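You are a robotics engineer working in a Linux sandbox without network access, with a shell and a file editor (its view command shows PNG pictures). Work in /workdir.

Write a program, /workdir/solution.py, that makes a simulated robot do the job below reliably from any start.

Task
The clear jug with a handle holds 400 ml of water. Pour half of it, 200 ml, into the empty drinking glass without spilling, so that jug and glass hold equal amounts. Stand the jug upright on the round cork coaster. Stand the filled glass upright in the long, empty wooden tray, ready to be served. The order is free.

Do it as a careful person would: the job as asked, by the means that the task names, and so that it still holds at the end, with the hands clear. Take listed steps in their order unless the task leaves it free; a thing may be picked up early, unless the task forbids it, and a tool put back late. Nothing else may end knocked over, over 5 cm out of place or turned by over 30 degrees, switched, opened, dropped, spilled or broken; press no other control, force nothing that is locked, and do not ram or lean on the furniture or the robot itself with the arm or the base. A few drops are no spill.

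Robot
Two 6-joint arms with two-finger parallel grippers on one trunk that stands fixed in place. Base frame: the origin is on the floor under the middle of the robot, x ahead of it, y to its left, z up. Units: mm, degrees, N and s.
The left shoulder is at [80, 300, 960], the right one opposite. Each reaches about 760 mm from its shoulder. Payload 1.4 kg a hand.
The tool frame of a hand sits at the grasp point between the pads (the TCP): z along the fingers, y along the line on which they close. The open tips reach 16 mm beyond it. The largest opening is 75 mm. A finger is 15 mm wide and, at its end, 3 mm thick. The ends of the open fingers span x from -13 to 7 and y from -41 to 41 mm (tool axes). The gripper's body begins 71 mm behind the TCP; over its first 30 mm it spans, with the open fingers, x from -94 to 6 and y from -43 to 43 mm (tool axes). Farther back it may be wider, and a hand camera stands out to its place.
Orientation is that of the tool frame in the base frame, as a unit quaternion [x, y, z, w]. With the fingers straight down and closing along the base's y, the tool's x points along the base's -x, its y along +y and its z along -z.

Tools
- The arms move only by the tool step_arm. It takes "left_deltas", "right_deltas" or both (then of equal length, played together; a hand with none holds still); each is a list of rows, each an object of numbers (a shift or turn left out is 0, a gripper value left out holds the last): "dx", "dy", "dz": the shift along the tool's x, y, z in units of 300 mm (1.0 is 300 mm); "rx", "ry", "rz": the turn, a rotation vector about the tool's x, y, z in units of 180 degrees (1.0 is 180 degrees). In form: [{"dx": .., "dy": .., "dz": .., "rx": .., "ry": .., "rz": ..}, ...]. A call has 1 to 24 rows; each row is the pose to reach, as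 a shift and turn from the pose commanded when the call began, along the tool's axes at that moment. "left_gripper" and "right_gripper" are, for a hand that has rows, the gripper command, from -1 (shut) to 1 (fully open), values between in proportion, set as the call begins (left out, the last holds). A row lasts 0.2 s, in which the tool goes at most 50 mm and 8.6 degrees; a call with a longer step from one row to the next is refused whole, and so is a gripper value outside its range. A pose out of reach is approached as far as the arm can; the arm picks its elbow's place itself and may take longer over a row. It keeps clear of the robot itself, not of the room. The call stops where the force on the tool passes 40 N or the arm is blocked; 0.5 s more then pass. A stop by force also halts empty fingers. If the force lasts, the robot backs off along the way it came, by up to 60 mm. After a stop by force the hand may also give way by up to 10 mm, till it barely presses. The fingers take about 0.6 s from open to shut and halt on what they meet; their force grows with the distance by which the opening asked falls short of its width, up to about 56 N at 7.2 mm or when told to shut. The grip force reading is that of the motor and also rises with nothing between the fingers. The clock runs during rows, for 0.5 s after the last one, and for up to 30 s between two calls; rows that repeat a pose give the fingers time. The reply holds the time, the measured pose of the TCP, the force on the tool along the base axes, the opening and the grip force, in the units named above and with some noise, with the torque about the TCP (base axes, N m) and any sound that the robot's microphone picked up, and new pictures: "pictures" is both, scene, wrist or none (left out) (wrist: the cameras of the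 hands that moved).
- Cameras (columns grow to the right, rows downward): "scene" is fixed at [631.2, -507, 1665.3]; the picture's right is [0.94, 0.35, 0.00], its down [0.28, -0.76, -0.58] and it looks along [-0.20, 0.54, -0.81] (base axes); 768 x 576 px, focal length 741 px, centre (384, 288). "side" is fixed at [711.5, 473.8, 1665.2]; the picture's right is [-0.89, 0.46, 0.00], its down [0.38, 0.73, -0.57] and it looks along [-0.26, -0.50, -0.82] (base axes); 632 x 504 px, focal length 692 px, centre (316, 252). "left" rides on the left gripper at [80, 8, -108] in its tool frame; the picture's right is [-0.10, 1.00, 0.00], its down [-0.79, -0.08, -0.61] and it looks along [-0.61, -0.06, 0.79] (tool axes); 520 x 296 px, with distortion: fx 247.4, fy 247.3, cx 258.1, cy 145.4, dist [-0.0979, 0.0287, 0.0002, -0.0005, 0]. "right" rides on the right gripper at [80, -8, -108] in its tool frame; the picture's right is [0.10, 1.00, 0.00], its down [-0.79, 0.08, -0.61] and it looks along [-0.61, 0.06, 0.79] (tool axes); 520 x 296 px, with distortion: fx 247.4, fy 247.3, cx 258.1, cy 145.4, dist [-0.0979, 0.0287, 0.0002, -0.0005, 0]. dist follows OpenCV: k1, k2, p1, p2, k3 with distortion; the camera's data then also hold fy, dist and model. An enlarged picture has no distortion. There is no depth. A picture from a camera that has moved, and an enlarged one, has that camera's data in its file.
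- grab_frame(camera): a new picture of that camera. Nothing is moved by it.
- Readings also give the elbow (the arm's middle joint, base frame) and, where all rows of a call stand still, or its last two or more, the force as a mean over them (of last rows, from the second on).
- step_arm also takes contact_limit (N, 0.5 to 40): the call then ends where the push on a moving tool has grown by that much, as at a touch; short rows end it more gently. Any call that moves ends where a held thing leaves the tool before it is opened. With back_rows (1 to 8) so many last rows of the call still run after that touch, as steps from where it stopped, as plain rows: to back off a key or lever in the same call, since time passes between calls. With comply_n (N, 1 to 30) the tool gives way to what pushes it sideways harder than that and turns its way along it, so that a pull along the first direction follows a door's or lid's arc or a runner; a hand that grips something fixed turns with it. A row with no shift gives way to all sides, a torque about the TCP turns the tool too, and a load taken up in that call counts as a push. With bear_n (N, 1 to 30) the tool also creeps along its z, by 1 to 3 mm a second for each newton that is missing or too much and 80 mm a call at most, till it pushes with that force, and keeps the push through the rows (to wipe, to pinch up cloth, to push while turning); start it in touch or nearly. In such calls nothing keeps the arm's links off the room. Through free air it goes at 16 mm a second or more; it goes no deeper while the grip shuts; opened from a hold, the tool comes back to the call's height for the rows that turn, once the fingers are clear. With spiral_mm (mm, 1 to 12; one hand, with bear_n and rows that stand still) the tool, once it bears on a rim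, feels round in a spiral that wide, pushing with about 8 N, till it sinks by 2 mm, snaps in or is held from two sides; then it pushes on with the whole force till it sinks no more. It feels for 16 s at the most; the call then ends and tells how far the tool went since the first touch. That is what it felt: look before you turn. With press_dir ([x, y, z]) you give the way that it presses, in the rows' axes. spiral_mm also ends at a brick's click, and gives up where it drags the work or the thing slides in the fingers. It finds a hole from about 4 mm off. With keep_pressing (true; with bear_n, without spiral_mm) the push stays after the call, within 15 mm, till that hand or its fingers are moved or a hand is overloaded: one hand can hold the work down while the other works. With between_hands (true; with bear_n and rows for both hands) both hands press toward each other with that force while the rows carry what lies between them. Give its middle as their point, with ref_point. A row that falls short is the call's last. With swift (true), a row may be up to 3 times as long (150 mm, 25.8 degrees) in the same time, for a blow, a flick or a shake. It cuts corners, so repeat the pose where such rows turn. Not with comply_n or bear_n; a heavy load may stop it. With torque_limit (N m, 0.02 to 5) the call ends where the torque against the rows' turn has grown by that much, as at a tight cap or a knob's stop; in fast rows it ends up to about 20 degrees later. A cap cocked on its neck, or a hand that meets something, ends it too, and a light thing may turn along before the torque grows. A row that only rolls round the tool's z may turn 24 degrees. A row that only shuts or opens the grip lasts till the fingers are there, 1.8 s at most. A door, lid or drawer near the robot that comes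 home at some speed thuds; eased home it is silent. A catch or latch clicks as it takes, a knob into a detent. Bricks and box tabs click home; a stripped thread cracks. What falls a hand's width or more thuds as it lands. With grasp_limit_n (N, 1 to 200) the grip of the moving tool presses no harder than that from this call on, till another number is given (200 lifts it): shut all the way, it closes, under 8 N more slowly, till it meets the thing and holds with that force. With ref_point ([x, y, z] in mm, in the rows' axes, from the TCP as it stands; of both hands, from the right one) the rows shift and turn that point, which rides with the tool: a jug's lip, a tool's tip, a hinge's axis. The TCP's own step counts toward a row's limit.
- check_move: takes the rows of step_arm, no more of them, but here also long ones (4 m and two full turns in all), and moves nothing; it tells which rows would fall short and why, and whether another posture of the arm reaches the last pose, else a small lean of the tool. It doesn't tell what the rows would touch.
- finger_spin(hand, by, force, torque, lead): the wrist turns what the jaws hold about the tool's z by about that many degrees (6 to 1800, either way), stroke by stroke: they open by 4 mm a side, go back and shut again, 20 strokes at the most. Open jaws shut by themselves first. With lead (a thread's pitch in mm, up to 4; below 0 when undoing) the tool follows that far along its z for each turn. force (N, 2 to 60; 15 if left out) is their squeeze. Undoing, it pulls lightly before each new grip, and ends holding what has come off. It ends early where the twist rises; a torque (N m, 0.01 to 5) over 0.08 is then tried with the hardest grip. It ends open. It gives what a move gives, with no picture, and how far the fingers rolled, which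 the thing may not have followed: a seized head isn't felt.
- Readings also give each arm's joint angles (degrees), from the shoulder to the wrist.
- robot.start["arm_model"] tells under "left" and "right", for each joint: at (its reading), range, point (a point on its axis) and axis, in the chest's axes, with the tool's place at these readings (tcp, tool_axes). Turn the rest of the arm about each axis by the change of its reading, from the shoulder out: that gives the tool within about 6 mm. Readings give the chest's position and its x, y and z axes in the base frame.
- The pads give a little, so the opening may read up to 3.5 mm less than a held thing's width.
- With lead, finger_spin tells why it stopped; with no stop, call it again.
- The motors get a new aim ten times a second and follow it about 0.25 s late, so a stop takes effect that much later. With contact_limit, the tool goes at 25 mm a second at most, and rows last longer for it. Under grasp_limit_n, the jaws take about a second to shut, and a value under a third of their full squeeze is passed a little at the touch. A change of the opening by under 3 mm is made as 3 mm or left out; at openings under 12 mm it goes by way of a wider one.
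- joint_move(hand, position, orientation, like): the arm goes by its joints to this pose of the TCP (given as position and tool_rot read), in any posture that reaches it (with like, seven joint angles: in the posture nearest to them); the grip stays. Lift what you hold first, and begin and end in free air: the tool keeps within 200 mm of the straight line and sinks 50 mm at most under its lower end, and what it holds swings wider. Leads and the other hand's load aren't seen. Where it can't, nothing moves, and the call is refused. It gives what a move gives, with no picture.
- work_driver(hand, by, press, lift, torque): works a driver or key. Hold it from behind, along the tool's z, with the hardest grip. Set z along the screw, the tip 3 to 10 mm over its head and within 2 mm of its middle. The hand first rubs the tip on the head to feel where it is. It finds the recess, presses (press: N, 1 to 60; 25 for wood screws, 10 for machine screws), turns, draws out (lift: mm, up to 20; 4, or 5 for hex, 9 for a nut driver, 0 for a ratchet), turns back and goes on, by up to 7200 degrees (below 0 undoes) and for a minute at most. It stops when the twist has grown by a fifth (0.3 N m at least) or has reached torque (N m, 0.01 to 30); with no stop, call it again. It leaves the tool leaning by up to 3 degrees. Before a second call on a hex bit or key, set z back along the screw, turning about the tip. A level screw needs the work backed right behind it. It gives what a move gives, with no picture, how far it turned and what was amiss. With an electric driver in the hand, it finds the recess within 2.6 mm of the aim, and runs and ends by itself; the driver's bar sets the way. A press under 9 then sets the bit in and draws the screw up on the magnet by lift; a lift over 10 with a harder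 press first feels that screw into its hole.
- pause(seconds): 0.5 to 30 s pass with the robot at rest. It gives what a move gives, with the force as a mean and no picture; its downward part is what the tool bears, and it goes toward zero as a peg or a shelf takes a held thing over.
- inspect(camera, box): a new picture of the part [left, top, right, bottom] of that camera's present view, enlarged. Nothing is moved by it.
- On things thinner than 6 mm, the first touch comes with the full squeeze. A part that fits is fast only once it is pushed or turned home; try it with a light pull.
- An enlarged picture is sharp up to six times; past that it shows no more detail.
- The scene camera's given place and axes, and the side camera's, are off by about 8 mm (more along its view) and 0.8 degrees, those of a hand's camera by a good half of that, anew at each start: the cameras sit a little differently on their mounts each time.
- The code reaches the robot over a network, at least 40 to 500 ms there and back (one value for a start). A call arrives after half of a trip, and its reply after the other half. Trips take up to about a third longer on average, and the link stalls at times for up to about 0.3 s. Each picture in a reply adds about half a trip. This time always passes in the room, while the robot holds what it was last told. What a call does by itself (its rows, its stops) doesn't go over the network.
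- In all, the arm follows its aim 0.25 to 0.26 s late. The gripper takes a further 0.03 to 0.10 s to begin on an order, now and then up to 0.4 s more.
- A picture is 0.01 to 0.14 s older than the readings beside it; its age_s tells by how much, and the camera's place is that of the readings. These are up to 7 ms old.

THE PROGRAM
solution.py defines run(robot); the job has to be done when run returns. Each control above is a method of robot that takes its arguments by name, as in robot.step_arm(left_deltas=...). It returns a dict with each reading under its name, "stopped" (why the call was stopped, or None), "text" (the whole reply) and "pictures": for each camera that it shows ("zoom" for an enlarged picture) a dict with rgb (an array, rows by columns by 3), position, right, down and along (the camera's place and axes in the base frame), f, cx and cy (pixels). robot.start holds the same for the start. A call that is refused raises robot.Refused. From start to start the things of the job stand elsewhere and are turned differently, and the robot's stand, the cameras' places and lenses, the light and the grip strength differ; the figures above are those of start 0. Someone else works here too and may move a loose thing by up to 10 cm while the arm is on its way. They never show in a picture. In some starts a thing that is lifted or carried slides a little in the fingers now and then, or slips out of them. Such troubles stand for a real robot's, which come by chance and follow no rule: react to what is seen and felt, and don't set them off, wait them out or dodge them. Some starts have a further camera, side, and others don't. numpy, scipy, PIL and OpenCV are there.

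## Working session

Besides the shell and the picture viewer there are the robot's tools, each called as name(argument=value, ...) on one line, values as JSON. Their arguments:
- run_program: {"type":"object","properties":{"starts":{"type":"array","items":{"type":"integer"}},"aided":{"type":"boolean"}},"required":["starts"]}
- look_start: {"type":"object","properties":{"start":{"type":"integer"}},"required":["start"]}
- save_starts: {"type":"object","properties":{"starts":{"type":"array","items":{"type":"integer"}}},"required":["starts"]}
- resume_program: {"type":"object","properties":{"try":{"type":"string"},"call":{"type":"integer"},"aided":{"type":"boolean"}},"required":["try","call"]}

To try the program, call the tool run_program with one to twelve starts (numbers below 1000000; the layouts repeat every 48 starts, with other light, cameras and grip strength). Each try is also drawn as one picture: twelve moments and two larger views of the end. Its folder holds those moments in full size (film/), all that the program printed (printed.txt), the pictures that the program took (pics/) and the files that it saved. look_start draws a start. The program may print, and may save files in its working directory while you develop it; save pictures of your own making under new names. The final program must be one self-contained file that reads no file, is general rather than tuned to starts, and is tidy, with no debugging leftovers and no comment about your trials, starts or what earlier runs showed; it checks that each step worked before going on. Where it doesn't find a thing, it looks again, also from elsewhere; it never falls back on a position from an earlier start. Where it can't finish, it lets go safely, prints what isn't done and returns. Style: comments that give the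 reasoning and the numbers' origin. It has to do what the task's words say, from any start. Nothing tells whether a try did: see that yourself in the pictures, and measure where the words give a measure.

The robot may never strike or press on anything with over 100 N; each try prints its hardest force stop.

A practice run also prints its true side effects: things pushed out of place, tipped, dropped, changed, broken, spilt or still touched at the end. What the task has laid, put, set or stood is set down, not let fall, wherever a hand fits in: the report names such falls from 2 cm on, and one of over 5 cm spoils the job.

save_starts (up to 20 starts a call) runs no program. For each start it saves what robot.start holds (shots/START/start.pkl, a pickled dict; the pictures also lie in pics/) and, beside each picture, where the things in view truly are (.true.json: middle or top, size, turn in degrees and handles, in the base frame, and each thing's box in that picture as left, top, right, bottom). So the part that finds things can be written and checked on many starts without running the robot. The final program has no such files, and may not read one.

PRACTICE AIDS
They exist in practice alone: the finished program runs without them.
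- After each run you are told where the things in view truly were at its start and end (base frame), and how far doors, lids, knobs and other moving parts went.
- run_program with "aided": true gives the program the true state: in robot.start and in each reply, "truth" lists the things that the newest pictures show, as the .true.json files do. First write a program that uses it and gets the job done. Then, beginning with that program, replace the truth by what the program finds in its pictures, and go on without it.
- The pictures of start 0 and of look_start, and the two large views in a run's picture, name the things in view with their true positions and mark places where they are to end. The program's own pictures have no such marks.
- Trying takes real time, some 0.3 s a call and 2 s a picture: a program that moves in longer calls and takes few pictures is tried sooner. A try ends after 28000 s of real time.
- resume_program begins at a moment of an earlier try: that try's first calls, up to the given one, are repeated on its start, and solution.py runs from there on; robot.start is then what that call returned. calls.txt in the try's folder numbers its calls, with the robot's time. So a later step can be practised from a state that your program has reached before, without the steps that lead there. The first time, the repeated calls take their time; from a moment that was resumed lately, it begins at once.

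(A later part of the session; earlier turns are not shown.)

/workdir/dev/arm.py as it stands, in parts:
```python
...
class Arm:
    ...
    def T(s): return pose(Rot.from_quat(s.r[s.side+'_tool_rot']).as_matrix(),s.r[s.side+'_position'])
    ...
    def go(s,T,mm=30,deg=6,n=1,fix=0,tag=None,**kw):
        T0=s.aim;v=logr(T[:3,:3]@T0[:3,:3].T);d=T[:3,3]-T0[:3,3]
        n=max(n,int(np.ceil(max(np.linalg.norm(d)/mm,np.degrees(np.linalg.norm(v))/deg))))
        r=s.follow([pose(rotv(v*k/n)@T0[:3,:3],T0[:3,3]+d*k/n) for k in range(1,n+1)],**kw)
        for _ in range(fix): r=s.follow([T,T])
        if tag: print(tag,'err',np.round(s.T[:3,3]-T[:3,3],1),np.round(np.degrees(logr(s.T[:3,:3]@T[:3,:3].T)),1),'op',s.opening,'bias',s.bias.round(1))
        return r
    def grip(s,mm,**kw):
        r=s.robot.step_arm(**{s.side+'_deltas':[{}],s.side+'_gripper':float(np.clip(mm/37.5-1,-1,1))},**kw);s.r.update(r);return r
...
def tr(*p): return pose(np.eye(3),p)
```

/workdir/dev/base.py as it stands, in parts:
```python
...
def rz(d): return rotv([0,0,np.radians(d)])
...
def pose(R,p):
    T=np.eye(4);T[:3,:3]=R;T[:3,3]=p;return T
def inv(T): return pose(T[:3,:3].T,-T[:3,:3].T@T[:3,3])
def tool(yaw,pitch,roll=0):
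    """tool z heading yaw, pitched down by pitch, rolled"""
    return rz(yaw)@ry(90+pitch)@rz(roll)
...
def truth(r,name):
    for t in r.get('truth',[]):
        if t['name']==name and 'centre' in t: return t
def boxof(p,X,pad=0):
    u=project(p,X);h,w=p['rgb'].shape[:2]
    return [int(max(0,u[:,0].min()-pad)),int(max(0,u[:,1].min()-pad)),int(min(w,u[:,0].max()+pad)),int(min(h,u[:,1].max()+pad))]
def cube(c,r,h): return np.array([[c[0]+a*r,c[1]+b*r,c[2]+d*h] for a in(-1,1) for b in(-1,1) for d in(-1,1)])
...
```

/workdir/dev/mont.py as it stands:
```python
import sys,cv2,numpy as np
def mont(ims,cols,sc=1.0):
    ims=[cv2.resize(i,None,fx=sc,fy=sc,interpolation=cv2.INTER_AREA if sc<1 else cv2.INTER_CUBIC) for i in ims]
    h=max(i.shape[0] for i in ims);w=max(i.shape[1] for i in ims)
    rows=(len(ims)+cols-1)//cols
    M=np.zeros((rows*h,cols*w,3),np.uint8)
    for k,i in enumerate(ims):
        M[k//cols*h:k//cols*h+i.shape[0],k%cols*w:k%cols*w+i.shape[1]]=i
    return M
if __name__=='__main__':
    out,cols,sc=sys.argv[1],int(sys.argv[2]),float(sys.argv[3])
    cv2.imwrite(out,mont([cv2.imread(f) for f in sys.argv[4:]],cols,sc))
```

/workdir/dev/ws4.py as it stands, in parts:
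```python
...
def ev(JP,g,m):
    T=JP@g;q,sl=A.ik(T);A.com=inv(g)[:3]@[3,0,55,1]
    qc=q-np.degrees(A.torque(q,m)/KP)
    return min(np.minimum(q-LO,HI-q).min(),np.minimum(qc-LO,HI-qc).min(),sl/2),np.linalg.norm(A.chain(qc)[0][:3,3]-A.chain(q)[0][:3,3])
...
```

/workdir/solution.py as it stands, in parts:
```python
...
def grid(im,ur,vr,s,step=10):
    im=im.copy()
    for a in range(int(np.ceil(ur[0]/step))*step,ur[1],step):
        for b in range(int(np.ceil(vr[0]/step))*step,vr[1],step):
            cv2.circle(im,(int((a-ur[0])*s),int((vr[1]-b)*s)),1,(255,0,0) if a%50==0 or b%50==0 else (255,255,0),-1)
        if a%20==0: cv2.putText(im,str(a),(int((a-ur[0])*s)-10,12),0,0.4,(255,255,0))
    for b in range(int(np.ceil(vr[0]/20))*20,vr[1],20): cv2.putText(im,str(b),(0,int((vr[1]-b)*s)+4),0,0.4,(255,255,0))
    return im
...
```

```bash
cd /workdir; cat > dev/ws5.py <<'E'
import sys;sys.path.insert(0,'dev')
from ws4 import *
def gt(p=12,s=1): R=tool(90*s,p);return pose(R,np.array([72,0,96])+10*R[:,2])
print('T-grip stand (z=756..790): rows jug radial, cols tool heading off radial (margin/sag 0.55kg); s=+1')
for s in(1,):
  for p in (12,20):
    g=gt(p,s);print('pitch',p,'   ',' '.join('%7d'%a for a in range(-90,91,15)))
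    for r in(260,300,340,380,420,460,500,550,600):
        print(r,'       ',' '.join('%3d/%3d'%ev(pose(rz(a-90*s),[60+r,-300,756]),g,0.55) for a in range(-90,91,15)))
def gr(p,side,z=155,r=37): # rim pinch: jug frame x = tool heading
    R=tool(0,p);return pose(R,[0,side*r,z])
print('rim pinch jug: rows radial; cols heading off radial; best margin over side')
for p in(45,60,75,90):
    print('pitch',p,'   ',' '.join('%7d'%a for a in range(0,121,15)))
    for r in(260,300,340,380,420,460,500,550,600):
        print(r,'       ',' '.join('%3d/%3d'%ev(pose(rz(a),[60+r,-300,765]),gr(p,1),0.7) for a in range(0,121,15)))
E
python dev/ws5.py
```

```text
T-grip stand (z=756..790): rows jug radial, cols tool heading off radial (margin/sag 0.55kg); s=+1
pitch 12         -90     -75     -60     -45     -30     -15       0      15      30      45      60      75      90
260         -48/ 12 -38/ 10   2/ 18 -11/ 21 -113/ 31 -88/ 32 -33/ 23  -3/ 15  10/ 11   9/ 14   6/ 17 -20/ 17 -36/ 20
300         -45/ 12 -29/ 13   5/ 22  -3/ 25 -32/ 34 -33/ 36 -18/ 29   0/ 20  17/ 14  12/ 14   5/ 19 -13/ 18 -33/ 20
340         -42/ 13 -20/ 17   8/ 23   4/ 29 -15/ 38 -17/ 40  -8/ 34   4/ 25  21/ 18  15/ 16   6/ 20  -5/ 20 -31/ 22
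380         -40/ 15 -10/ 21  10/ 26   9/ 33  -5/ 42  -7/ 44  -1/ 38   8/ 30  23/ 22  18/ 18   7/ 21   1/ 23 -45/ 23
420         -37/ 17   0/ 25  12/ 28  13/ 37   1/ 45   0/ 47   4/ 42  13/ 34  27/ 26  20/ 21   8/ 23   5/ 26 -47/ 23
460         -34/ 20   6/ 28  14/ 32  18/ 40   8/ 48   6/ 50  10/ 46  19/ 39  31/ 31  22/ 25  10/ 25  -3/ 29 -45/ 23
500         -32/ 22   5/ 31  16/ 35  23/ 44  14/ 52  12/ 54  16/ 50  24/ 43  36/ 35  24/ 29  11/ 28 -14/ 30 -54/ 23
550         -44/ 24   5/ 36  17/ 39  30/ 49  21/ 56  20/ 59  23/ 55  31/ 48  41/ 41  26/ 34  12/ 32 -34/ 31 -78/ 24
600         -41/ 25   5/ 40  18/ 44  37/ 54  29/ 61  28/ 64  31/ 61  40/ 54  39/ 46  17/ 40  -9/ 35 -55/ 31 -101/ 24
pitch 20         -90     -75     -60     -45     -30     -15       0      15      30      45      60      75      90
260         -38/ 12 -20/ 14  13/ 21  -6/ 29 -13/ 38 -12/ 36  -5/ 27   3/ 19  14/ 14  17/ 15  13/ 17  -2/ 17 -21/ 19
300         -33/ 13 -10/ 17  14/ 24   0/ 31  -5/ 39  -3/ 39   2/ 31  10/ 23  21/ 17  19/ 16  14/ 18   4/ 19 -18/ 20
340         -29/ 15   0/ 20  16/ 26   8/ 34   3/ 41   5/ 41  10/ 35  18/ 27  29/ 21  22/ 18  14/ 20  10/ 20 -15/ 21
380         -25/ 17   7/ 23  18/ 29  16/ 36  12/ 43  14/ 44  19/ 39  27/ 31  36/ 24  24/ 21  15/ 22  14/ 23 -20/ 23
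420         -21/ 20  14/ 26  20/ 31  25/ 39  22/ 46  19/ 47  23/ 42  32/ 35  39/ 28  25/ 24  16/ 24  14/ 25 -33/ 24
460         -18/ 22  13/ 29  21/ 34  35/ 42  27/ 49  24/ 50  28/ 46  36/ 39  41/ 32  27/ 27  17/ 27   5/ 28 -30/ 25
500         -16/ 25  13/ 32  22/ 37  39/ 45  32/ 52  29/ 53  33/ 50  41/ 43  42/ 36  28/ 31  18/ 30 -11/ 29 -45/ 25
550         -29/ 28  14/ 35  23/ 41  40/ 50  38/ 56  36/ 58  39/ 54  48/ 48  44/ 41  30/ 35   4/ 34 -33/ 30 -69/ 25
600         -27/ 29  14/ 39  24/ 46  40/ 54  46/ 61  43/ 62  47/ 60  51/ 53  32/ 46   9/ 41 -18/ 35 -55/ 30 -92/ 25
rim pinch jug: rows radial; cols heading off radial; best margin over side
pitch 45           0      15      30      45      60      75      90     105     120
260          24/ 40  23/ 43  24/ 41  29/ 35  36/ 27  19/ 20  -1/ 16 -18/ 15 -31/ 17
300          30/ 42  29/ 45  30/ 43  34/ 37  42/ 29  24/ 23   2/ 18 -15/ 17 -29/ 18
340          37/ 44  36/ 47  37/ 45  41/ 39  42/ 32  27/ 25   5/ 20 -13/ 19 -27/ 20
380          45/ 47  43/ 49  45/ 46  49/ 41  43/ 34  29/ 27   7/ 23 -11/ 21 -26/ 22
420          54/ 49  52/ 51  54/ 49  53/ 43  43/ 36  29/ 30   8/ 25 -10/ 23 -27/ 24
460          64/ 52  62/ 53  63/ 51  53/ 46  44/ 39  26/ 33   4/ 28 -19/ 26 -43/ 25
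500          68/ 55  71/ 56  65/ 54  53/ 49  43/ 42  21/ 35  -4/ 30 -32/ 27 -41/ 25
550          45/ 59  48/ 60  46/ 58  38/ 52  24/ 46   6/ 39 -17/ 32 -32/ 27 -48/ 26
600          22/ 63  25/ 64  23/ 62  15/ 56   2/ 49 -16/ 40 -36/ 33 -55/ 28 -72/ 26
pitch 60           0      15      30      45      60      75      90     105     120
260          38/ 28  37/ 30  37/ 31  38/ 29  37/ 25  28/ 21  14/ 16  -3/ 13 -19/ 12
300          45/ 30  44/ 32  43/ 32  45/ 30  40/ 27  30/ 22  16/ 18  -1/ 15 -18/ 13
340          53/ 32  52/ 33  51/ 33  49/ 31  41/ 28  30/ 24  17/ 20   0/ 17 -16/ 15
380          57/ 34  57/ 35  54/ 35  48/ 33  40/ 30  29/ 26  18/ 22   0/ 19 -15/ 17
420          55/ 36  56/ 37  53/ 37  47/ 35  38/ 32  27/ 28  15/ 24   1/ 21 -14/ 20
460          52/ 38  53/ 39  50/ 39  44/ 37  35/ 34  23/ 30  10/ 26  -2/ 23 -16/ 22
500          36/ 41  40/ 42  40/ 42  38/ 40  30/ 36  17/ 32   2/ 28 -17/ 25 -29/ 23
550          13/ 44  17/ 45  18/ 45  15/ 43   9/ 39  -2/ 34 -13/ 30 -21/ 26 -32/ 24
600          -9/ 45  -5/ 47  -4/ 46  -7/ 44 -13/ 40 -22/ 35 -33/ 31 -45/ 27 -56/ 24
pitch 75           0      15      30      45      60      75      90     105     120
260          40/ 16  39/ 17  38/ 18  36/ 19  32/ 19  28/ 19  24/ 18   9/ 16  -8/ 14
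300          40/ 17  40/ 18  39/ 20  36/ 20  33/ 20  29/ 20  24/ 19   9/ 17  -7/ 16
340          39/ 19  39/ 20  38/ 21  36/ 22  33/ 22  28/ 21  24/ 20  10/ 19  -6/ 17
380          36/ 21  37/ 22  36/ 23  34/ 23  31/ 23  27/ 23  22/ 22  10/ 20  -6/ 19
420          32/ 23  33/ 24  32/ 25  31/ 25  28/ 25  23/ 25  19/ 24  10/ 22  -6/ 21
460          23/ 26  27/ 27  27/ 27  26/ 28  23/ 27  19/ 27  14/ 26   8/ 25  -5/ 23
500           5/ 28   9/ 29  13/ 30  15/ 30  15/ 30  11/ 29   5/ 28   0/ 27  -7/ 25
550         -17/ 29 -13/ 30  -9/ 31  -7/ 31  -6/ 31  -7/ 30 -11/ 29 -14/ 28 -18/ 26
600         -40/ 30 -36/ 31 -32/ 32 -30/ 32 -29/ 32 -30/ 31 -32/ 30 -35/ 29 -39/ 27
pitch 90           0      15      30      45      60      75      90     105     120
260          23/ 10  24/ 10  25/ 11  25/ 12  26/ 13  26/ 15  25/ 17  21/ 19   3/ 21
300          21/ 12  22/ 12  23/ 12  24/ 13  25/ 15  26/ 17  26/ 18  20/ 20   2/ 22
340          18/ 14  19/ 14  21/ 14  22/ 15  24/ 17  24/ 18  25/ 20  19/ 22   1/ 23
380          13/ 16  14/ 16  17/ 17  19/ 17  21/ 19  22/ 20  23/ 22  18/ 24   1/ 25
420           4/ 19   7/ 19  10/ 19  13/ 20  16/ 21  18/ 22  20/ 24  18/ 26   1/ 27
460         -12/ 21 -10/ 21   0/ 22   5/ 22   9/ 23  12/ 25  14/ 26  16/ 28   0/ 29
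500         -23/ 21 -18/ 21 -12/ 22 -10/ 24  -5/ 25   2/ 27   6/ 29   9/ 30   0/ 31
550         -46/ 21 -41/ 22 -35/ 23 -29/ 24 -22/ 26 -15/ 28 -10/ 30 -10/ 32 -11/ 33
600         -70/ 22 -65/ 22 -59/ 23 -52/ 25 -45/ 27 -38/ 29 -32/ 31 -27/ 33 -23/ 34
```

```bash
cd /workdir; P=runs/014_start14/pics; python dev/mont.py view/m1.png 2 1.3 $P/006_right.png $P/009_right.png $P/014_right.png $P/021_right.png $P/033_left.png $P/069_zoom.png 2>&1; cat runs/014_start14/printed.txt | tail -30
```

```text
0.0
at jug [545.0, -101.0, 834.0] -69.0 0 exp [ 544. -101.  834.] 0.4 op 36.1 sag 5.0
shut jug [546.0, -95.0, 837.0] -68.0 3 exp [546. -96. 843.] 2.9 op 14.3 sag 10.0
load jug [546.0, -95.0, 838.0] -67.0 4 exp [547. -95. 847.] 3.3 op 14.3 sag 56.0
lift err [  1.8   2.2 -11.9] [-0.   1.2  0.2] op 14.3 bias [ 0.2 -0.5 -0.8  0.8  0.3 -0.1]
lift err [ 2.2  2.9 -9.3] [-1.2  1.3  1. ] op 14.3 bias [ 0.3  1.2  0.2  0.2 -0.6  0.6]
lift jug [496.0, -86.0, 852.0] -93.0 9 exp [495. -88. 864.] 1.7 op 14.3 sag 74.0
near err [-4.  -1.9  5.3] [ 0.1 -0.2 -0.1] op 14.3 bias [ 0.1 -0.3 -0.8 -0.  -0.3  0.6]
t56 jug [525.0, 1.0, 874.0] -86.0 64 exp [521.   3. 886.] 56.2 op 14.3 sag 44.0
t59 jug [527.0, 0.0, 875.0] -85.0 67 exp [522.   2. 887.] 59.0 op 14.3 sag 42.0
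t62 jug [526.0, 2.0, 881.0] -83.0 70 exp [521.   5. 893.] 61.9 op 14.3 sag 38.0
t64 jug [527.0, 2.0, 885.0] -83.0 71 exp [522.   5. 897.] 63.8 op 14.3 sag 36.0
t66 jug [527.0, 5.0, 888.0] -81.0 73 exp [521.   8. 900.] 65.3 op 14.3 sag 34.0
t68 jug [527.0, 4.0, 893.0] -77.0 76 exp [522.   7. 904.] 68.2 op 14.3 sag 32.0
t70 jug [527.0, 6.0, 896.0] -75.0 78 exp [521.   9. 907.] 70.1 op 14.3 sag 29.0
t72 jug [528.0, 5.0, 899.0] -72.0 80 exp [522.   8. 910.] 71.8 op 14.1 sag 29.0
back err [ 1.1 -0.4  1.5] [ 0.2 -0.   0.1] op 14.1 bias [ 0.2  0.8  0.3 -1.  -0.3 -0.3]
back jug [496.0, -88.0, 860.0] -94.0 8 exp [495. -91. 871.] 0.2 op 14.1 sag 56.0
down jug [499.0, -86.0, 840.0] -94.0 6 exp [496. -89. 847.] 2.1 op 14.1 sag 4.0
open jug [504.0, -96.0, 835.0] -88.0 1 exp [496. -91. 846.] 1.9 op 35.9 sag 4.0
end jug [503.0, -96.0, 834.0] -88.0 0 exp [436. -80. 836.] 0.5 op 36.1 sag 5.0
end jug [503.0, -96.0, 834.0] -88.0 0 exp [436. -80. 836.] 0.5 op 36.1 sag 5.0
end jug [503.0, -96.0, 834.0] -88.0 0 exp [436. -80. 836.] 0.5 op 36.1 sag 5.0
end jug [503.0, -96.0, 834.0] -88.0 0 exp [436. -80. 836.] 0.5 op 36.1 sag 5.0
```

View /workdir/view/m1.png

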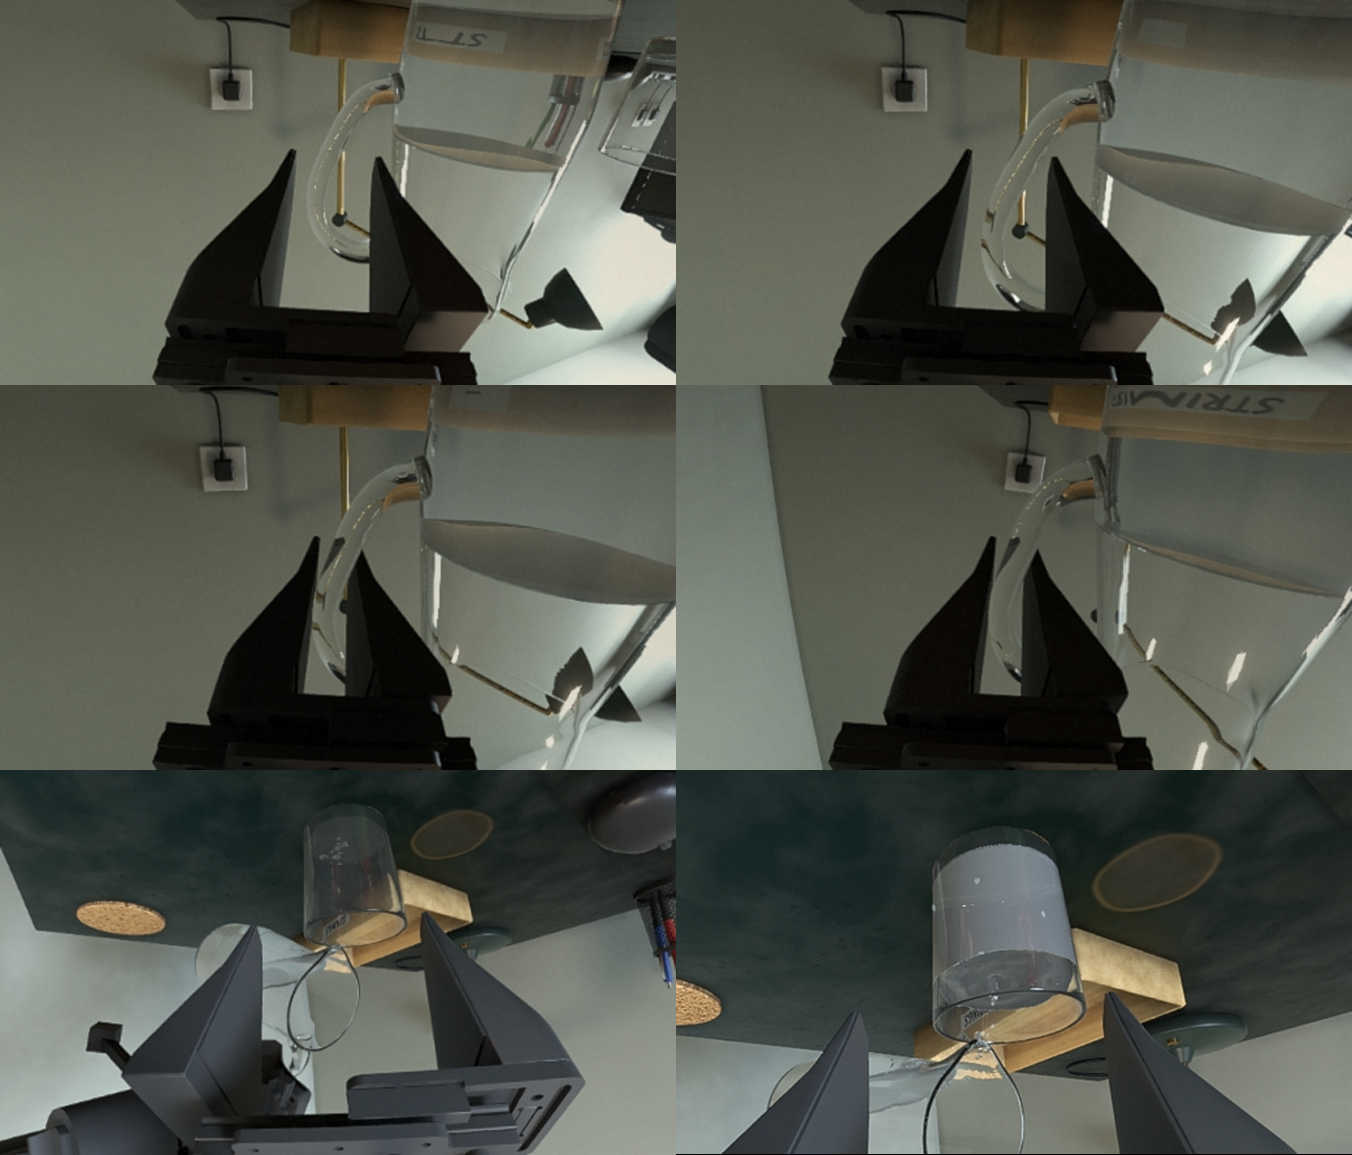

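```bash
cd /workdir; cat > dev/e6.py <<'E'
def run(robot):
    st=dict(robot.start);A=Arm(robot,'right',st)
    def see(name,c,r=110):
        x=robot.inspect(camera='scene',box=boxof(robot.start['pictures']['scene'],cube(c,r,r)));return truth(x,name)
    def test(name,H,r,m,P,head,pitch,side,depth,turn=0,comz=50):
        R=tool(0,pitch);g=pose(R,[0,side*r,H-depth]);O=pose(rz(head),[P[0],P[1],750])
        def snap(tag):
            E=A.T@inv(g);J=see(name,E[:3]@[0,0,H/2,1])
            print(name,pitch,depth,tag,J and (J['centre'],J['yaw'],J['tilt']),'exp',(E[:3]@[0,0,H/2,1]).round(0),'up',np.degrees((rz(-head)@E[:3,2])[:2]).round(1),'op',A.opening,A.r['right_gripper_force'],'sag',np.linalg.norm(A.cmd[:3,3]-A.T[:3,3]).round());return J
        A.grip(36)
        A.go(tr(0,0,80)@O@g,fix=1);robot.grab_frame(camera='right')
        A.go(O@g,mm=10,fix=1);snap('at')
        A.grip(0);snap('shut');robot.grab_frame(camera='right')
        A.com=inv(g)[:3]@[0,0,comz,1]
        A.go(O@g,mass=m,n=8,learn=0)
        A.go(tr(0,0,25)@O@g,mm=5,learn=0,fix=1);snap('lift');robot.grab_frame(camera='right')
        O=O@pose(rz(turn),[0,0,0]);head+=turn
        A.go(tr(0,0,25)@O@g,deg=4,fix=1);snap('turned')
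        A.go(O@g,mm=4,learn=0);A.go(O@g,mass=0,n=8,learn=0);snap('down')
        A.grip(36);A.go(tr(0,0,80)@O@g,mm=10);return see(name,[P[0],P[1],750+H/2])
    J=truth(robot.start,'water jug');G=truth(robot.start,'tumbler')
    A.go(tr(0,0,150)@A.T)
    for pitch,depth in((35,8),(55,10)):
        az=np.degrees(np.arctan2(G['centre'][1]+300,G['centre'][0]-60))
        A.go(pose(tool(az+20,pitch),[G['centre'][0],G['centre'][1],1000]))
        G=test('tumbler',92,37.5,0.25,G['centre'],az+20,pitch,1,depth,turn=-10);print('end',G['centre'],G['tilt'])
    A.go(tr(0,0,120)@A.aim)
    for pitch,depth,turn in((60,10,-30),(45,12,30)):
        P=np.array(J['centre'])-17.5*rz(J['yaw'])[:,0]
        az=np.degrees(np.arctan2(P[1]+300,P[0]-60));head=az+(J['yaw']-az+90)%180-90;head=np.clip(head,az-40,az+40)
        A.go(pose(tool(head,pitch),[P[0],P[1],1020]));print('head',head,'yaw',J['yaw'],'az',az)
        J=test('water jug',166,36,0.7,P,head,pitch,1,depth,turn=turn);print('end',J['centre'],J['yaw'],J['tilt'])
E
cat dev/base.py dev/arm.py dev/e6.py > solution.py
```

```text
(no output)
```

run_program(starts=[32], aided=true)

```text
start 32: the program crashed; ended at 3 s after 4 calls; force stops 0; side effects: none; picture: runs/015_start32/film.png
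truly, at the start (base frame, mm): water jug middle [477.0, -149.0, 834.0], turned -17.0 degrees; tumbler middle [393.0, 69.0, 796.0], turned -130.0 degrees; coaster top [292.0, -180.0, 756.0], turned 85.0 degrees; string tray top [640.0, 102.0, 754.0], turned -163.0 degrees; practice notebook middle [420.0, 350.0, 758.0], turned -84.0 degrees; coaster middle [292.0, -180.0, 753.0], turned 85.0 degrees; pencil middle [390.0, 465.0, 756.0], turned 7.0 degrees; computer mouse middle [680.0, 295.0, 771.0], turned -80.0 degrees; string tray middle [640.0, 102.0, 770.0], turned -163.0 degrees; desk lamp arm middle [627.0, 355.0, 1181.0], turned to 0.1 degrees (shut -25.0, open 30.0); mahogany ukulele middle [427.0, 770.0, 789.0], turned -26.0 degrees; desk pad middle [544.0, 654.0, 751.0], turned -90.0 degrees; keyboard middle [705.0, 565.0, 765.0], turned -86.0 degrees
truly, at the end (base frame, mm): water jug middle [477.0, -149.0, 834.0], turned -17.0 degrees; tumbler middle [393.0, 69.0, 796.0], turned -130.0 degrees; coaster top [292.0, -180.0, 756.0], turned 85.0 degrees; string tray top [640.0, 102.0, 754.0], turned -163.0 degrees; practice notebook middle [420.0, 350.0, 758.0], turned -84.0 degrees; pencil middle [390.0, 465.0, 756.0], turned 7.0 degrees; coaster middle [292.0, -180.0, 753.0], turned 85.0 degrees; computer mouse middle [680.0, 295.0, 771.0], turned -80.0 degrees; string tray middle [640.0, 102.0, 770.0], turned -163.0 degrees; desk lamp arm middle [627.0, 355.0, 1181.0], turned to 0.1 degrees (shut -25.0, open 30.0); mahogany ukulele middle [427.0, 770.0, 789.0], turned -26.0 degrees; desk pad middle [544.0, 654.0, 751.0], turned -90.0 degrees; keyboard middle [705.0, 565.0, 765.0], turned -86.0 degrees
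truly, parts that move: desk lamp arm turns from -25 (shut) to 30 (open) degrees: 0.1 at the start, 0.1 to 0.1 on the way, 0.1 at the end
!! right hand out of reach, approached as far as the arm can: row 5 (row 5: joint 4 at its end (1 is at the shoulder); short by 25.0 mm and 0.0 degrees)
!! right hand out of reach, approached as far as the arm can: row 1 (row 1: joint 4 at its end (1 is at the shoulder); short by 12.0 mm and 2.0 degrees)
Traceback (most recent call last):
  File "solution.py", line 196, in run
    G=test('tumbler',92,37.5,0.25,G['centre'],az+20,pitch,1,depth,turn=-10);print('end',G['centre'],G['tilt'])
  File "solution.py", line 181, in test
    A.go(tr(0,0,80)@O@g,fix=1);robot.grab_frame(camera='right')
    ~~~~^^^^^^^^^^^^^^^^^^^^^^
  File "solution.py", line 161, in go
    r=s.follow([pose(rotv(v*k/n)@T0[:3,:3],T0[:3,3]+d*k/n) for k in range(1,n+1)],**kw)
  File "solution.py", line 150, in follow
    r=s.robot.step_arm(**{s.side+'_deltas':rows},**kw);s.r.update(r);s.cmd=C
Refused: row 1 steps farther than a row can; nothing moved
```

```bash
cd /workdir; mkdir -p src; cat > src/a_head.py <<'E'
import cv2
import numpy as np
from scipy.spatial.transform import Rotation

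DESK = 750.0  # height of the desk top


class Trouble(Exception):
    """A step cannot be finished."""


# ---------------------------------------------------------------- poses
# Poses are 4 x 4 matrices, in mm and degrees. All helpers take whole arrays of them.

def shift(x, y, z):
    pose = np.zeros(np.broadcast(x, y, z).shape + (4, 4)) + np.eye(4)
    pose[..., 0, 3], pose[..., 1, 3], pose[..., 2, 3] = x, y, z
    return pose


def turn(axis, degrees):
    angle = np.radians(degrees)
    i, j = {"x": (1, 2), "y": (2, 0), "z": (0, 1)}[axis]
    pose = np.zeros(np.shape(angle) + (4, 4)) + np.eye(4)
    pose[..., i, i] = pose[..., j, j] = np.cos(angle)
    pose[..., j, i], pose[..., i, j] = np.sin(angle), -np.sin(angle)
    return pose


def pointing(heading, pitch):
    """Fingers along this compass heading, pitched down, closing level."""
    return turn("z", heading) @ turn("y", 90 + np.asarray(pitch))


def standing(x, y, yaw=0.0, z=DESK):
    return shift(x, y, z) @ turn("z", yaw)


def moved(pose, points):
    """Points (n, 3) carried by poses (..., 4, 4), as (..., n, 3)."""
    return np.asarray(points, float) @ np.swapaxes(pose[..., :3, :3], -1, -2) + pose[..., None, :3, 3]


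def between(first, last, count=25):
    """Poses along the straight line and the shortest turn from one pose to another."""
    share = np.linspace(0, 1, count)[:, None]
    swing = Rotation.from_matrix(last[:3, :3] @ first[:3, :3].T).as_rotvec()
    poses = shift(*((1 - share) * first[:3, 3] + share * last[:3, 3]).T)
    poses[:, :3, :3] = Rotation.from_rotvec(share * swing).as_matrix() @ first[:3, :3]
    return poses


def wrapped(degrees):
    return (np.asarray(degrees) + 180) % 360 - 180


def bearing(vector):
    return np.degrees(np.arctan2(vector[..., 1], vector[..., 0]))


def choices(*ranges):
    """Every combination of the ranges, as one flat array for each."""
    return [grid.ravel() for grid in np.meshgrid(*ranges, indexing="ij")]


inverse = np.linalg.inv

E
cat > src/b_arm.py <<'E'

# ---------------------------------------------------------------- the arms

class Stopped(Exception):
    """The robot ended a move early."""


class Arm:
    """One arm: its kinematics in closed form, and moves that allow for its soft joints.

    Joints here: base yaw, upper arm over level, elbow, wrist pitch, wrist yaw and roll.
    Lengths and ranges are those of robot.start["arm_model"], put into these terms.
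    """
    UPPER, FORE = 264.0, 252.2
    LOW = np.array([-140, -28, -11.7, -74.2, -88, -118])
    HIGH = np.array([140, 178, 161, 101.7, 88, 118])
    STIFFNESS = np.array([80, 80, 80, 10, 10, 10])  # N m/rad, from the sag under a known load

    def __init__(self, robot, side):
        self.robot, self.side = robot, side
        self.sign = 1 if side == "left" else -1
        self.base = np.array([60, 300 * self.sign, 960])
        self.reading = robot.start
        self.mass, self.load_at = 0.0, np.zeros(3)  # kg, and where that weighs in the tool frame
        self.aim = self.order = self.joints(self.pose)  # wanted, and told to the motors
        self.bias = np.zeros(6)  # learnt: what friction keeps the joints short by

    @property
    def pose(self):
        pose = shift(*self.reading[self.side + "_position"])
        pose[:3, :3] = Rotation.from_quat(self.reading[self.side + "_tool_rot"]).as_matrix()
        return pose

    @property
    def target(self):
        return self.frames(self.aim)[-1]

    @property
    def opening(self):
        return self.reading[self.side + "_opening"]

    def frames(self, joints):
        """The frames of the six joints, then that of the tool."""
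        q = np.moveaxis(joints, -1, 0)
        links = (shift(*self.base) @ turn("z", q[0]), shift(20, 0, 0) @ turn("y", -q[1]),
                 shift(self.UPPER, 0, 0) @ turn("y", q[2]), shift(self.FORE, 0, 0) @ turn("y", q[3]),
                 shift(74, 0, 0) @ turn("z", q[4]), turn("y", 90) @ turn("z", q[5]), shift(44.3, 0, 166.5))
        frames = [links[0]]
        for link in links[1:]:
            frames.append(frames[-1] @ link)
        return frames

    def joints(self, pose):
        """Joint angles for tool poses. Out of reach, the elbow comes out bent backwards."""
        wrist = moved(pose, [[-44.3, 0, -166.5]])[..., 0, :] - self.base
        yaw = bearing(wrist)
        local = turn("z", -yaw) @ pose
        pitch = np.arctan2(-local[..., 2, 2], local[..., 0, 2])
        sideways = np.degrees(np.arcsin(np.clip(local[..., 1, 2], -1, 1)))
        rest = turn("y", -90) @ turn("z", -sideways) @ turn("y", -np.degrees(pitch)) @ local
        out = np.hypot(wrist[..., 0], wrist[..., 1]) - 20 - 74 * np.cos(pitch)
        up = wrist[..., 2] + 74 * np.sin(pitch)
        cosine = (out ** 2 + up ** 2 - self.UPPER ** 2 - self.FORE ** 2) / (2 * self.UPPER * self.FORE)
        elbow = np.arccos(np.clip(cosine, -1, 1)) - np.maximum(cosine - 1, 0) * 3
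        upper = np.arctan2(up, out) + np.arctan2(self.FORE * np.sin(elbow), self.UPPER + self.FORE * np.cos(elbow))
        return np.stack([yaw, *np.degrees([upper, elbow, pitch - elbow + upper]), sideways, bearing(rest[..., 0])], -1)

    def sag(self, joints, mass, load_at):
        """What to add to the joints so that a load bends them back to where they should be."""
        def height(q):
            return (self.frames(q)[-1][..., 2, :3] * load_at).sum(-1) + self.frames(q)[-1][..., 2, 3]
        lever = np.stack([height(joints + step) for step in np.eye(6)], -1) - height(joints)[..., None]
        torque = 9.81 * np.asarray(mass)[..., None] * np.degrees(lever) / 1000
        return np.degrees(torque / self.STIFFNESS)

    def margin(self, joints):
        """Degrees left to the nearest joint end. A straight elbow counts as an end."""
        return np.minimum(np.minimum(joints - self.LOW, self.HIGH - joints).min(-1), (joints[..., 2] - 10) / 2)

    def follow(self, path, pace=30.0, mass=None, learn=True):
        """Goes along joint angles, by at most pace mm a row, while the load changes to mass."""
        masses = np.linspace(self.mass, self.mass if mass is None else mass, len(path))
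        orders = np.clip(path + self.sag(path, masses, self.load_at) + self.bias, self.LOW + 1, self.HIGH - 1)
        orders[:, 2] = np.maximum(orders[:, 2], 5)
        orders = np.vstack([self.order, orders])
        poses = self.frames(orders)[-1]
        steps = inverse(poses[:-1]) @ poses[1:]
        # A row may go 50 mm or 8.6 degrees, so a degree counts as 6 mm.
        way = np.maximum(np.linalg.norm(steps[:, :3, 3], axis=1),
                         6 * np.degrees(Rotation.from_matrix(steps[:, :3, :3]).magnitude()))
        way = np.r_[0, np.cumsum(way + 1e-6)]
        count = int(way[-1] / pace) + 3
        speed = np.minimum(1, np.minimum(np.arange(count) + 1, count - np.arange(count)) / 3)  # eases in and out
        marks = np.cumsum(speed) / speed.sum() * way[-1]
        orders = np.stack([np.interp(marks, way, column) for column in orders.T], -1)
        for part in np.array_split(orders, -(-count // 24)):
            steps = inverse(self.frames(self.order)[-1]) @ self.frames(part)[-1]
            rows = np.c_[steps[:, :3, 3] / 300, Rotation.from_matrix(steps[:, :3, :3]).as_rotvec() / np.pi]
            self.step([dict(zip(("dx", "dy", "dz", "rx", "ry", "rz"), row)) for row in rows.tolist()])
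            self.order = part[-1]
        self.aim, self.mass = path[-1], masses[-1]
        if learn:
            self.bias = np.clip(self.bias + self.aim - self.joints(self.pose), -6, 6)

    def step(self, rows, **options):
        self.reading = self.robot.step_arm(**{self.side + "_deltas": rows}, **options)
        if self.reading["stopped"]:
            # A stop makes the place where the arm stands its new order.
            self.aim = self.order = self.joints(self.pose)
            raise Stopped(self.reading["stopped"])

    def straight(self, pose, **options):
        self.follow(self.joints(between(self.target, pose)), **options)

    def settle(self):
        """Takes out what the last move fell short by."""
        self.follow(self.aim[None])

    def grip(self, opening):
        self.step([{}], **{self.side + "_gripper": opening / 37.5 - 1})

E
cat > dev/dbg.py <<'E'
def truth(r,name):
    for t in r.get('truth',[]):
        if t['name']==name and 'centre' in t: return t
def project0(p,X):
    d=np.asarray(X,float)-p['position'];z=d@p['along'];x=d@p['right']/z;y=d@p['down']/z
    if 'dist' in p:
        k1,k2,p1,p2,k3=p['dist'];r2=x*x+y*y;k=1+k1*r2+k2*r2*r2+k3*r2**3
        x,y=x*k+2*p1*x*y+p2*(r2+2*x*x),y*k+p1*(r2+2*y*y)+2*p2*x*y
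    return np.stack([p['cx']+p['f']*x,p['cy']+p.get('fy',p['f'])*y],-1)
def boxof(p,X,pad=0):
    u=project0(p,X);h,w=p['rgb'].shape[:2]
    return [int(max(0,u[:,0].min()-pad)),int(max(0,u[:,1].min()-pad)),int(min(w,u[:,0].max()+pad)),int(min(h,u[:,1].max()+pad))]
def cube(c,r,h): return np.array([[c[0]+a*r,c[1]+b*r,c[2]+d*h] for a in(-1,1) for b in(-1,1) for d in(-1,1)])
def swing(A,T,**k): A.follow(np.linspace(A.aim,A.joints(T),30),**k)
E
cat > dev/e6.py <<'E'
def run(robot):
    A=Arm(robot,'right');print(np.abs(A.target-A.pose).max())
    def see(name,c,r=110):
        x=robot.inspect(camera='scene',box=boxof(robot.start['pictures']['scene'],cube(c,r,r)));return truth(x,name)
    def test(name,H,r,m,P,head,pitch,side,depth,by=0,comz=50):
        g=shift(0,side*r,H-depth)@pointing(0,pitch);O=standing(P[0],P[1],head)
        def snap(tag):
            E=A.pose@inverse(g);J=see(name,E[:3]@[0,0,H/2,1])
            print(name,pitch,depth,tag,J and (J['centre'],J['yaw'],J['tilt']),'exp',(E[:3]@[0,0,H/2,1]).round(0),'up',np.degrees((turn('z',-head)@E)[:2,2]).round(1),'op',A.opening,A.reading['right_gripper_force'],'sag',np.linalg.norm(A.frames(A.order)[-1][:3,3]-A.pose[:3,3]).round());return J
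        A.grip(36)
        swing(A,shift(0,0,1000-750-H)@O@g);A.straight(shift(0,0,70)@O@g);robot.grab_frame(camera='right')
        A.straight(O@g,pace=10);A.settle();snap('at')
        A.grip(0);snap('shut');robot.grab_frame(camera='right')
        A.load_at=inverse(g)[:3]@[0,0,comz,1]
        A.follow(np.array([A.aim]*9),mass=m,pace=6,learn=False)
        A.straight(shift(0,0,25)@O@g,pace=5);A.settle();snap('lift');robot.grab_frame(camera='right')
        O=O@turn('z',by);head+=by
        A.straight(shift(0,0,25)@O@g,pace=20);A.settle();snap('turned')
        A.straight(O@g,pace=4,learn=False);A.follow(np.array([A.aim]*9),mass=0,pace=6,learn=False);snap('down')
        A.grip(36);A.straight(shift(0,0,1000-750-H)@O@g,pace=15);return see(name,[P[0],P[1],750+H/2])
    J=truth(robot.start,'water jug');G=truth(robot.start,'tumbler')
    A.straight(shift(330,-300,1020)@pointing(0,55))
    for pitch,depth in((35,8),(55,10)):
        az=np.degrees(np.arctan2(G['centre'][1]+300,G['centre'][0]-60))
        G=test('tumbler',92,37.5,0.25,G['centre'],az+20,pitch,1,depth,by=-10);print('end',G['centre'],G['tilt'])
    for pitch,depth,by in((60,10,-30),(45,12,30)):
        P=np.array(J['centre'])-17.5*turn('z',J['yaw'])[:3,0]
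        az=np.degrees(np.arctan2(P[1]+300,P[0]-60));head=az+(J['yaw']-az+90)%180-90;head=np.clip(head,az-40,az+40)
        print('head',head,'yaw',J['yaw'],'az',az)
        J=test('water jug',166,36,0.7,P,head,pitch,1,depth,by=by);print('end',J['centre'],J['yaw'],J['tilt'])
E
cat src/a_head.py src/b_arm.py dev/dbg.py dev/e6.py > solution.py; python - <<'E'
exec(open('/workdir/solution.py').read())
import pickle
class R: start=pickle.load(open('/workdir/shots/0/start.pkl','rb'))
for side in('left','right'):
    A=Arm(R,side);print(A.aim,np.abs(A.target-A.pose).max())
    q=np.random.uniform([-60,0,20,-50,-70,-100],[60,90,120,80,70,100],(1000,6));T=A.frames(q)[-1];e=np.abs(A.joints(T)-q).max(1);print(np.median(e),(e>1e-6).mean())
    T=shift(560,300*A.sign,850)@pointing(0,12);print(A.sag(A.joints(T),0.7,np.zeros(3)))
E
```

```text
[ 0.22034938 63.25011754 79.26453671 73.75463325  0.45747716  0.22127139] 1.1368683772161603e-13
2.842170943040401e-14 0.0
[ 0.          2.3653018  -1.59120486 -8.86081363  0.01188555  0.01487764]
[-0.26431266 63.21753198 79.46758852 73.86287985 -0.45877415 -0.14926899] 2.2737367544323206e-13
2.842170943040401e-14 0.0
[ 0.          2.3653018  -1.59120486 -8.86081363  0.01188555  0.01487764]
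```

run_program(starts=[32], aided=true)

```text
start 32: the program ran to its end; ended at 115 s after 97 calls; force stops 0; side effects: none; picture: runs/016_start32/film.png
truly, at the start (base frame, mm): water jug middle [477.0, -149.0, 834.0], turned -17.0 degrees; tumbler middle [393.0, 69.0, 796.0], turned -130.0 degrees; coaster top [292.0, -180.0, 756.0], turned 85.0 degrees; string tray top [640.0, 102.0, 754.0], turned -163.0 degrees; practice notebook middle [420.0, 350.0, 758.0], turned -84.0 degrees; coaster middle [292.0, -180.0, 753.0], turned 85.0 degrees; pencil middle [390.0, 465.0, 756.0], turned 7.0 degrees; computer mouse middle [680.0, 295.0, 771.0], turned -80.0 degrees; string tray middle [640.0, 102.0, 770.0], turned -163.0 degrees; desk lamp arm middle [627.0, 355.0, 1181.0], turned to 0.1 degrees (shut -25.0, open 30.0); mahogany ukulele middle [427.0, 770.0, 789.0], turned -26.0 degrees; desk pad middle [544.0, 654.0, 751.0], turned -90.0 degrees; keyboard middle [705.0, 565.0, 765.0], turned -86.0 degrees
truly, at the end (base frame, mm): water jug middle [472.0, -166.0, 834.0], turned -11.0 degrees; tumbler middle [396.0, 55.0, 796.0], turned -169.0 degrees; coaster top [292.0, -180.0, 756.0], turned 85.0 degrees; string tray top [640.0, 102.0, 754.0], turned -163.0 degrees; practice notebook middle [420.0, 350.0, 758.0], turned -84.0 degrees; pencil middle [390.0, 465.0, 756.0], turned 7.0 degrees; coaster middle [292.0, -180.0, 753.0], turned 85.0 degrees; computer mouse middle [680.0, 295.0, 771.0], turned -80.0 degrees; string tray middle [640.0, 102.0, 770.0], turned -163.0 degrees; desk lamp arm middle [627.0, 355.0, 1181.0], turned to 0.1 degrees (shut -25.0, open 30.0); mahogany ukulele middle [427.0, 770.0, 789.0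], turned -26.0 degrees; desk pad middle [544.0, 654.0, 751.0], turned -90.0 degrees; keyboard middle [705.0, 565.0, 765.0], turned -86.0 degrees
truly, parts that move: desk lamp arm turns from -25 (shut) to 30 (open) degrees: 0.1 at the start, 0.1 to 0.1 on the way, 0.1 at the end; top desk drawer unit drawer slides from 0 (shut) to 455 (open) mm: 0 at the start, 0 to 0 on the way, 0 at the end; desk lamp button slides from 0 (shut) to 3 (open) mm: -0 at the start, -0 to -0 on the way, -0 at the end
2.2737367544323206e-13
tumbler 35 8 at ([393.0, 69.0, 796.0], -130.0, 0) exp [393.  69. 795.] up [-0.1  0.1] op 35.9 0.1 sag 5.0
tumbler 35 8 shut ([395.0, 62.0, 797.0], -143.0, 2) exp [395.  70. 798.] up [-0.6  0.3] op 9.6 56.6 sag 8.0
tumbler 35 8 lift ([393.0, 60.0, 818.0], -143.0, 1) exp [393.  67. 821.] up [ 0.4 -0.1] op 9.6 57.0 sag 32.0
tumbler 35 8 turned ([395.0, 63.0, 823.0], -153.0, 2) exp [395.  71. 825.] up [-0.6 -0. ] op 9.6 57.0 sag 23.0
tumbler 35 8 down ([392.0, 61.0, 797.0], -153.0, 2) exp [391.  69. 798.] up [ 0.3 -0.1] op 9.6 56.9 sag 2.0
end [393.0, 62.0, 796.0] 0
tumbler 55 10 at ([393.0, 62.0, 796.0], -152.0, 0) exp [391.  61. 794.] up [ 0.1 -0. ] op 36.6 0.0 sag 4.0
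tumbler 55 10 shut ([394.0, 57.0, 797.0], -159.0, 2) exp [391.  61. 793.] up [ 0.3 -0.1] op 5.9 57.1 sag 3.0
tumbler 55 10 lift ([397.0, 60.0, 826.0], -159.0, 2) exp [394.  64. 823.] up [-0.1 -0.1] op 6.3 57.3 sag 24.0
tumbler 55 10 turned ([398.0, 57.0, 829.0], -169.0, 3) exp [393.  62. 825.] up [-0.6  0.1] op 6.3 56.9 sag 20.0
tumbler 55 10 down ([395.0, 55.0, 797.0], -169.0, 2) exp [390.  59. 793.] up [ 1.2 -0.2] op 6.3 57.3 sag 8.0
end [396.0, 55.0, 796.0] 0
head -17.0 yaw -17.0 az 21.307434192148374
water jug 60 10 at ([477.0, -149.0, 834.0], -17.0, 0) exp [ 460. -145.  831.] up [-0.  -0.1] op 36.3 0.1 sag 5.0
water jug 60 10 shut ([481.0, -151.0, 836.0], -11.0, 3) exp [ 461. -139.  830.] up [ 0.3 -1.2] op 5.2 56.8 sag 7.0
water jug 60 10 lift ([477.0, -155.0, 854.0], -11.0, 4) exp [ 457. -141.  851.] up [1.1 0. ] op 5.2 56.7 sag 40.0
water jug 60 10 turned ([475.0, -163.0, 865.0], -41.0, 3) exp [ 462. -143.  860.] up [-0.1 -0.6] op 5.2 57.1 sag 25.0
water jug 60 10 down ([475.0, -164.0, 837.0], -41.0, 4) exp [ 461. -142.  830.] up [-0.1  0. ] op 5.2 56.8 sag 7.0
end [473.0, -169.0, 834.0] -41.0 0
head -20.384573949821142 yaw -41.0 az 19.615426050178858
water jug 45 12 at ([473.0, -169.0, 834.0], -41.0, 0) exp [ 459. -157.  833.] up [-0.  -0.3] op 35.9 0.1 sag 6.0
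water jug 45 12 shut ([473.0, -169.0, 834.0], -40.0, 0) exp [ 460. -153.  832.] up [ 0.2 -1.1] op 7.4 56.9 sag 7.0
water jug 45 12 lift ([470.0, -173.0, 854.0], -40.0, 2) exp [ 458. -156.  854.] up [0.9 0.3] op 7.4 57.3 sag 50.0
water jug 45 12 turned ([475.0, -166.0, 857.0], -10.0, 2) exp [ 460. -158.  860.] up [0.1 0.1] op 7.4 57.1 sag 55.0
water jug 45 12 down ([473.0, -165.0, 835.0], -10.0, 1) exp [ 456. -157.  835.] up [ 0.1 -0.4] op 7.4 56.6 sag 10.0
end [472.0, -166.0, 834.0] -11.0 0
```

```bash
cd /workdir; P=runs/016_start32/pics; python dev/mont.py view/m1.png 3 1.0 $(ls $P/*_right.png | tail -12)
```

```text
(no output)
```

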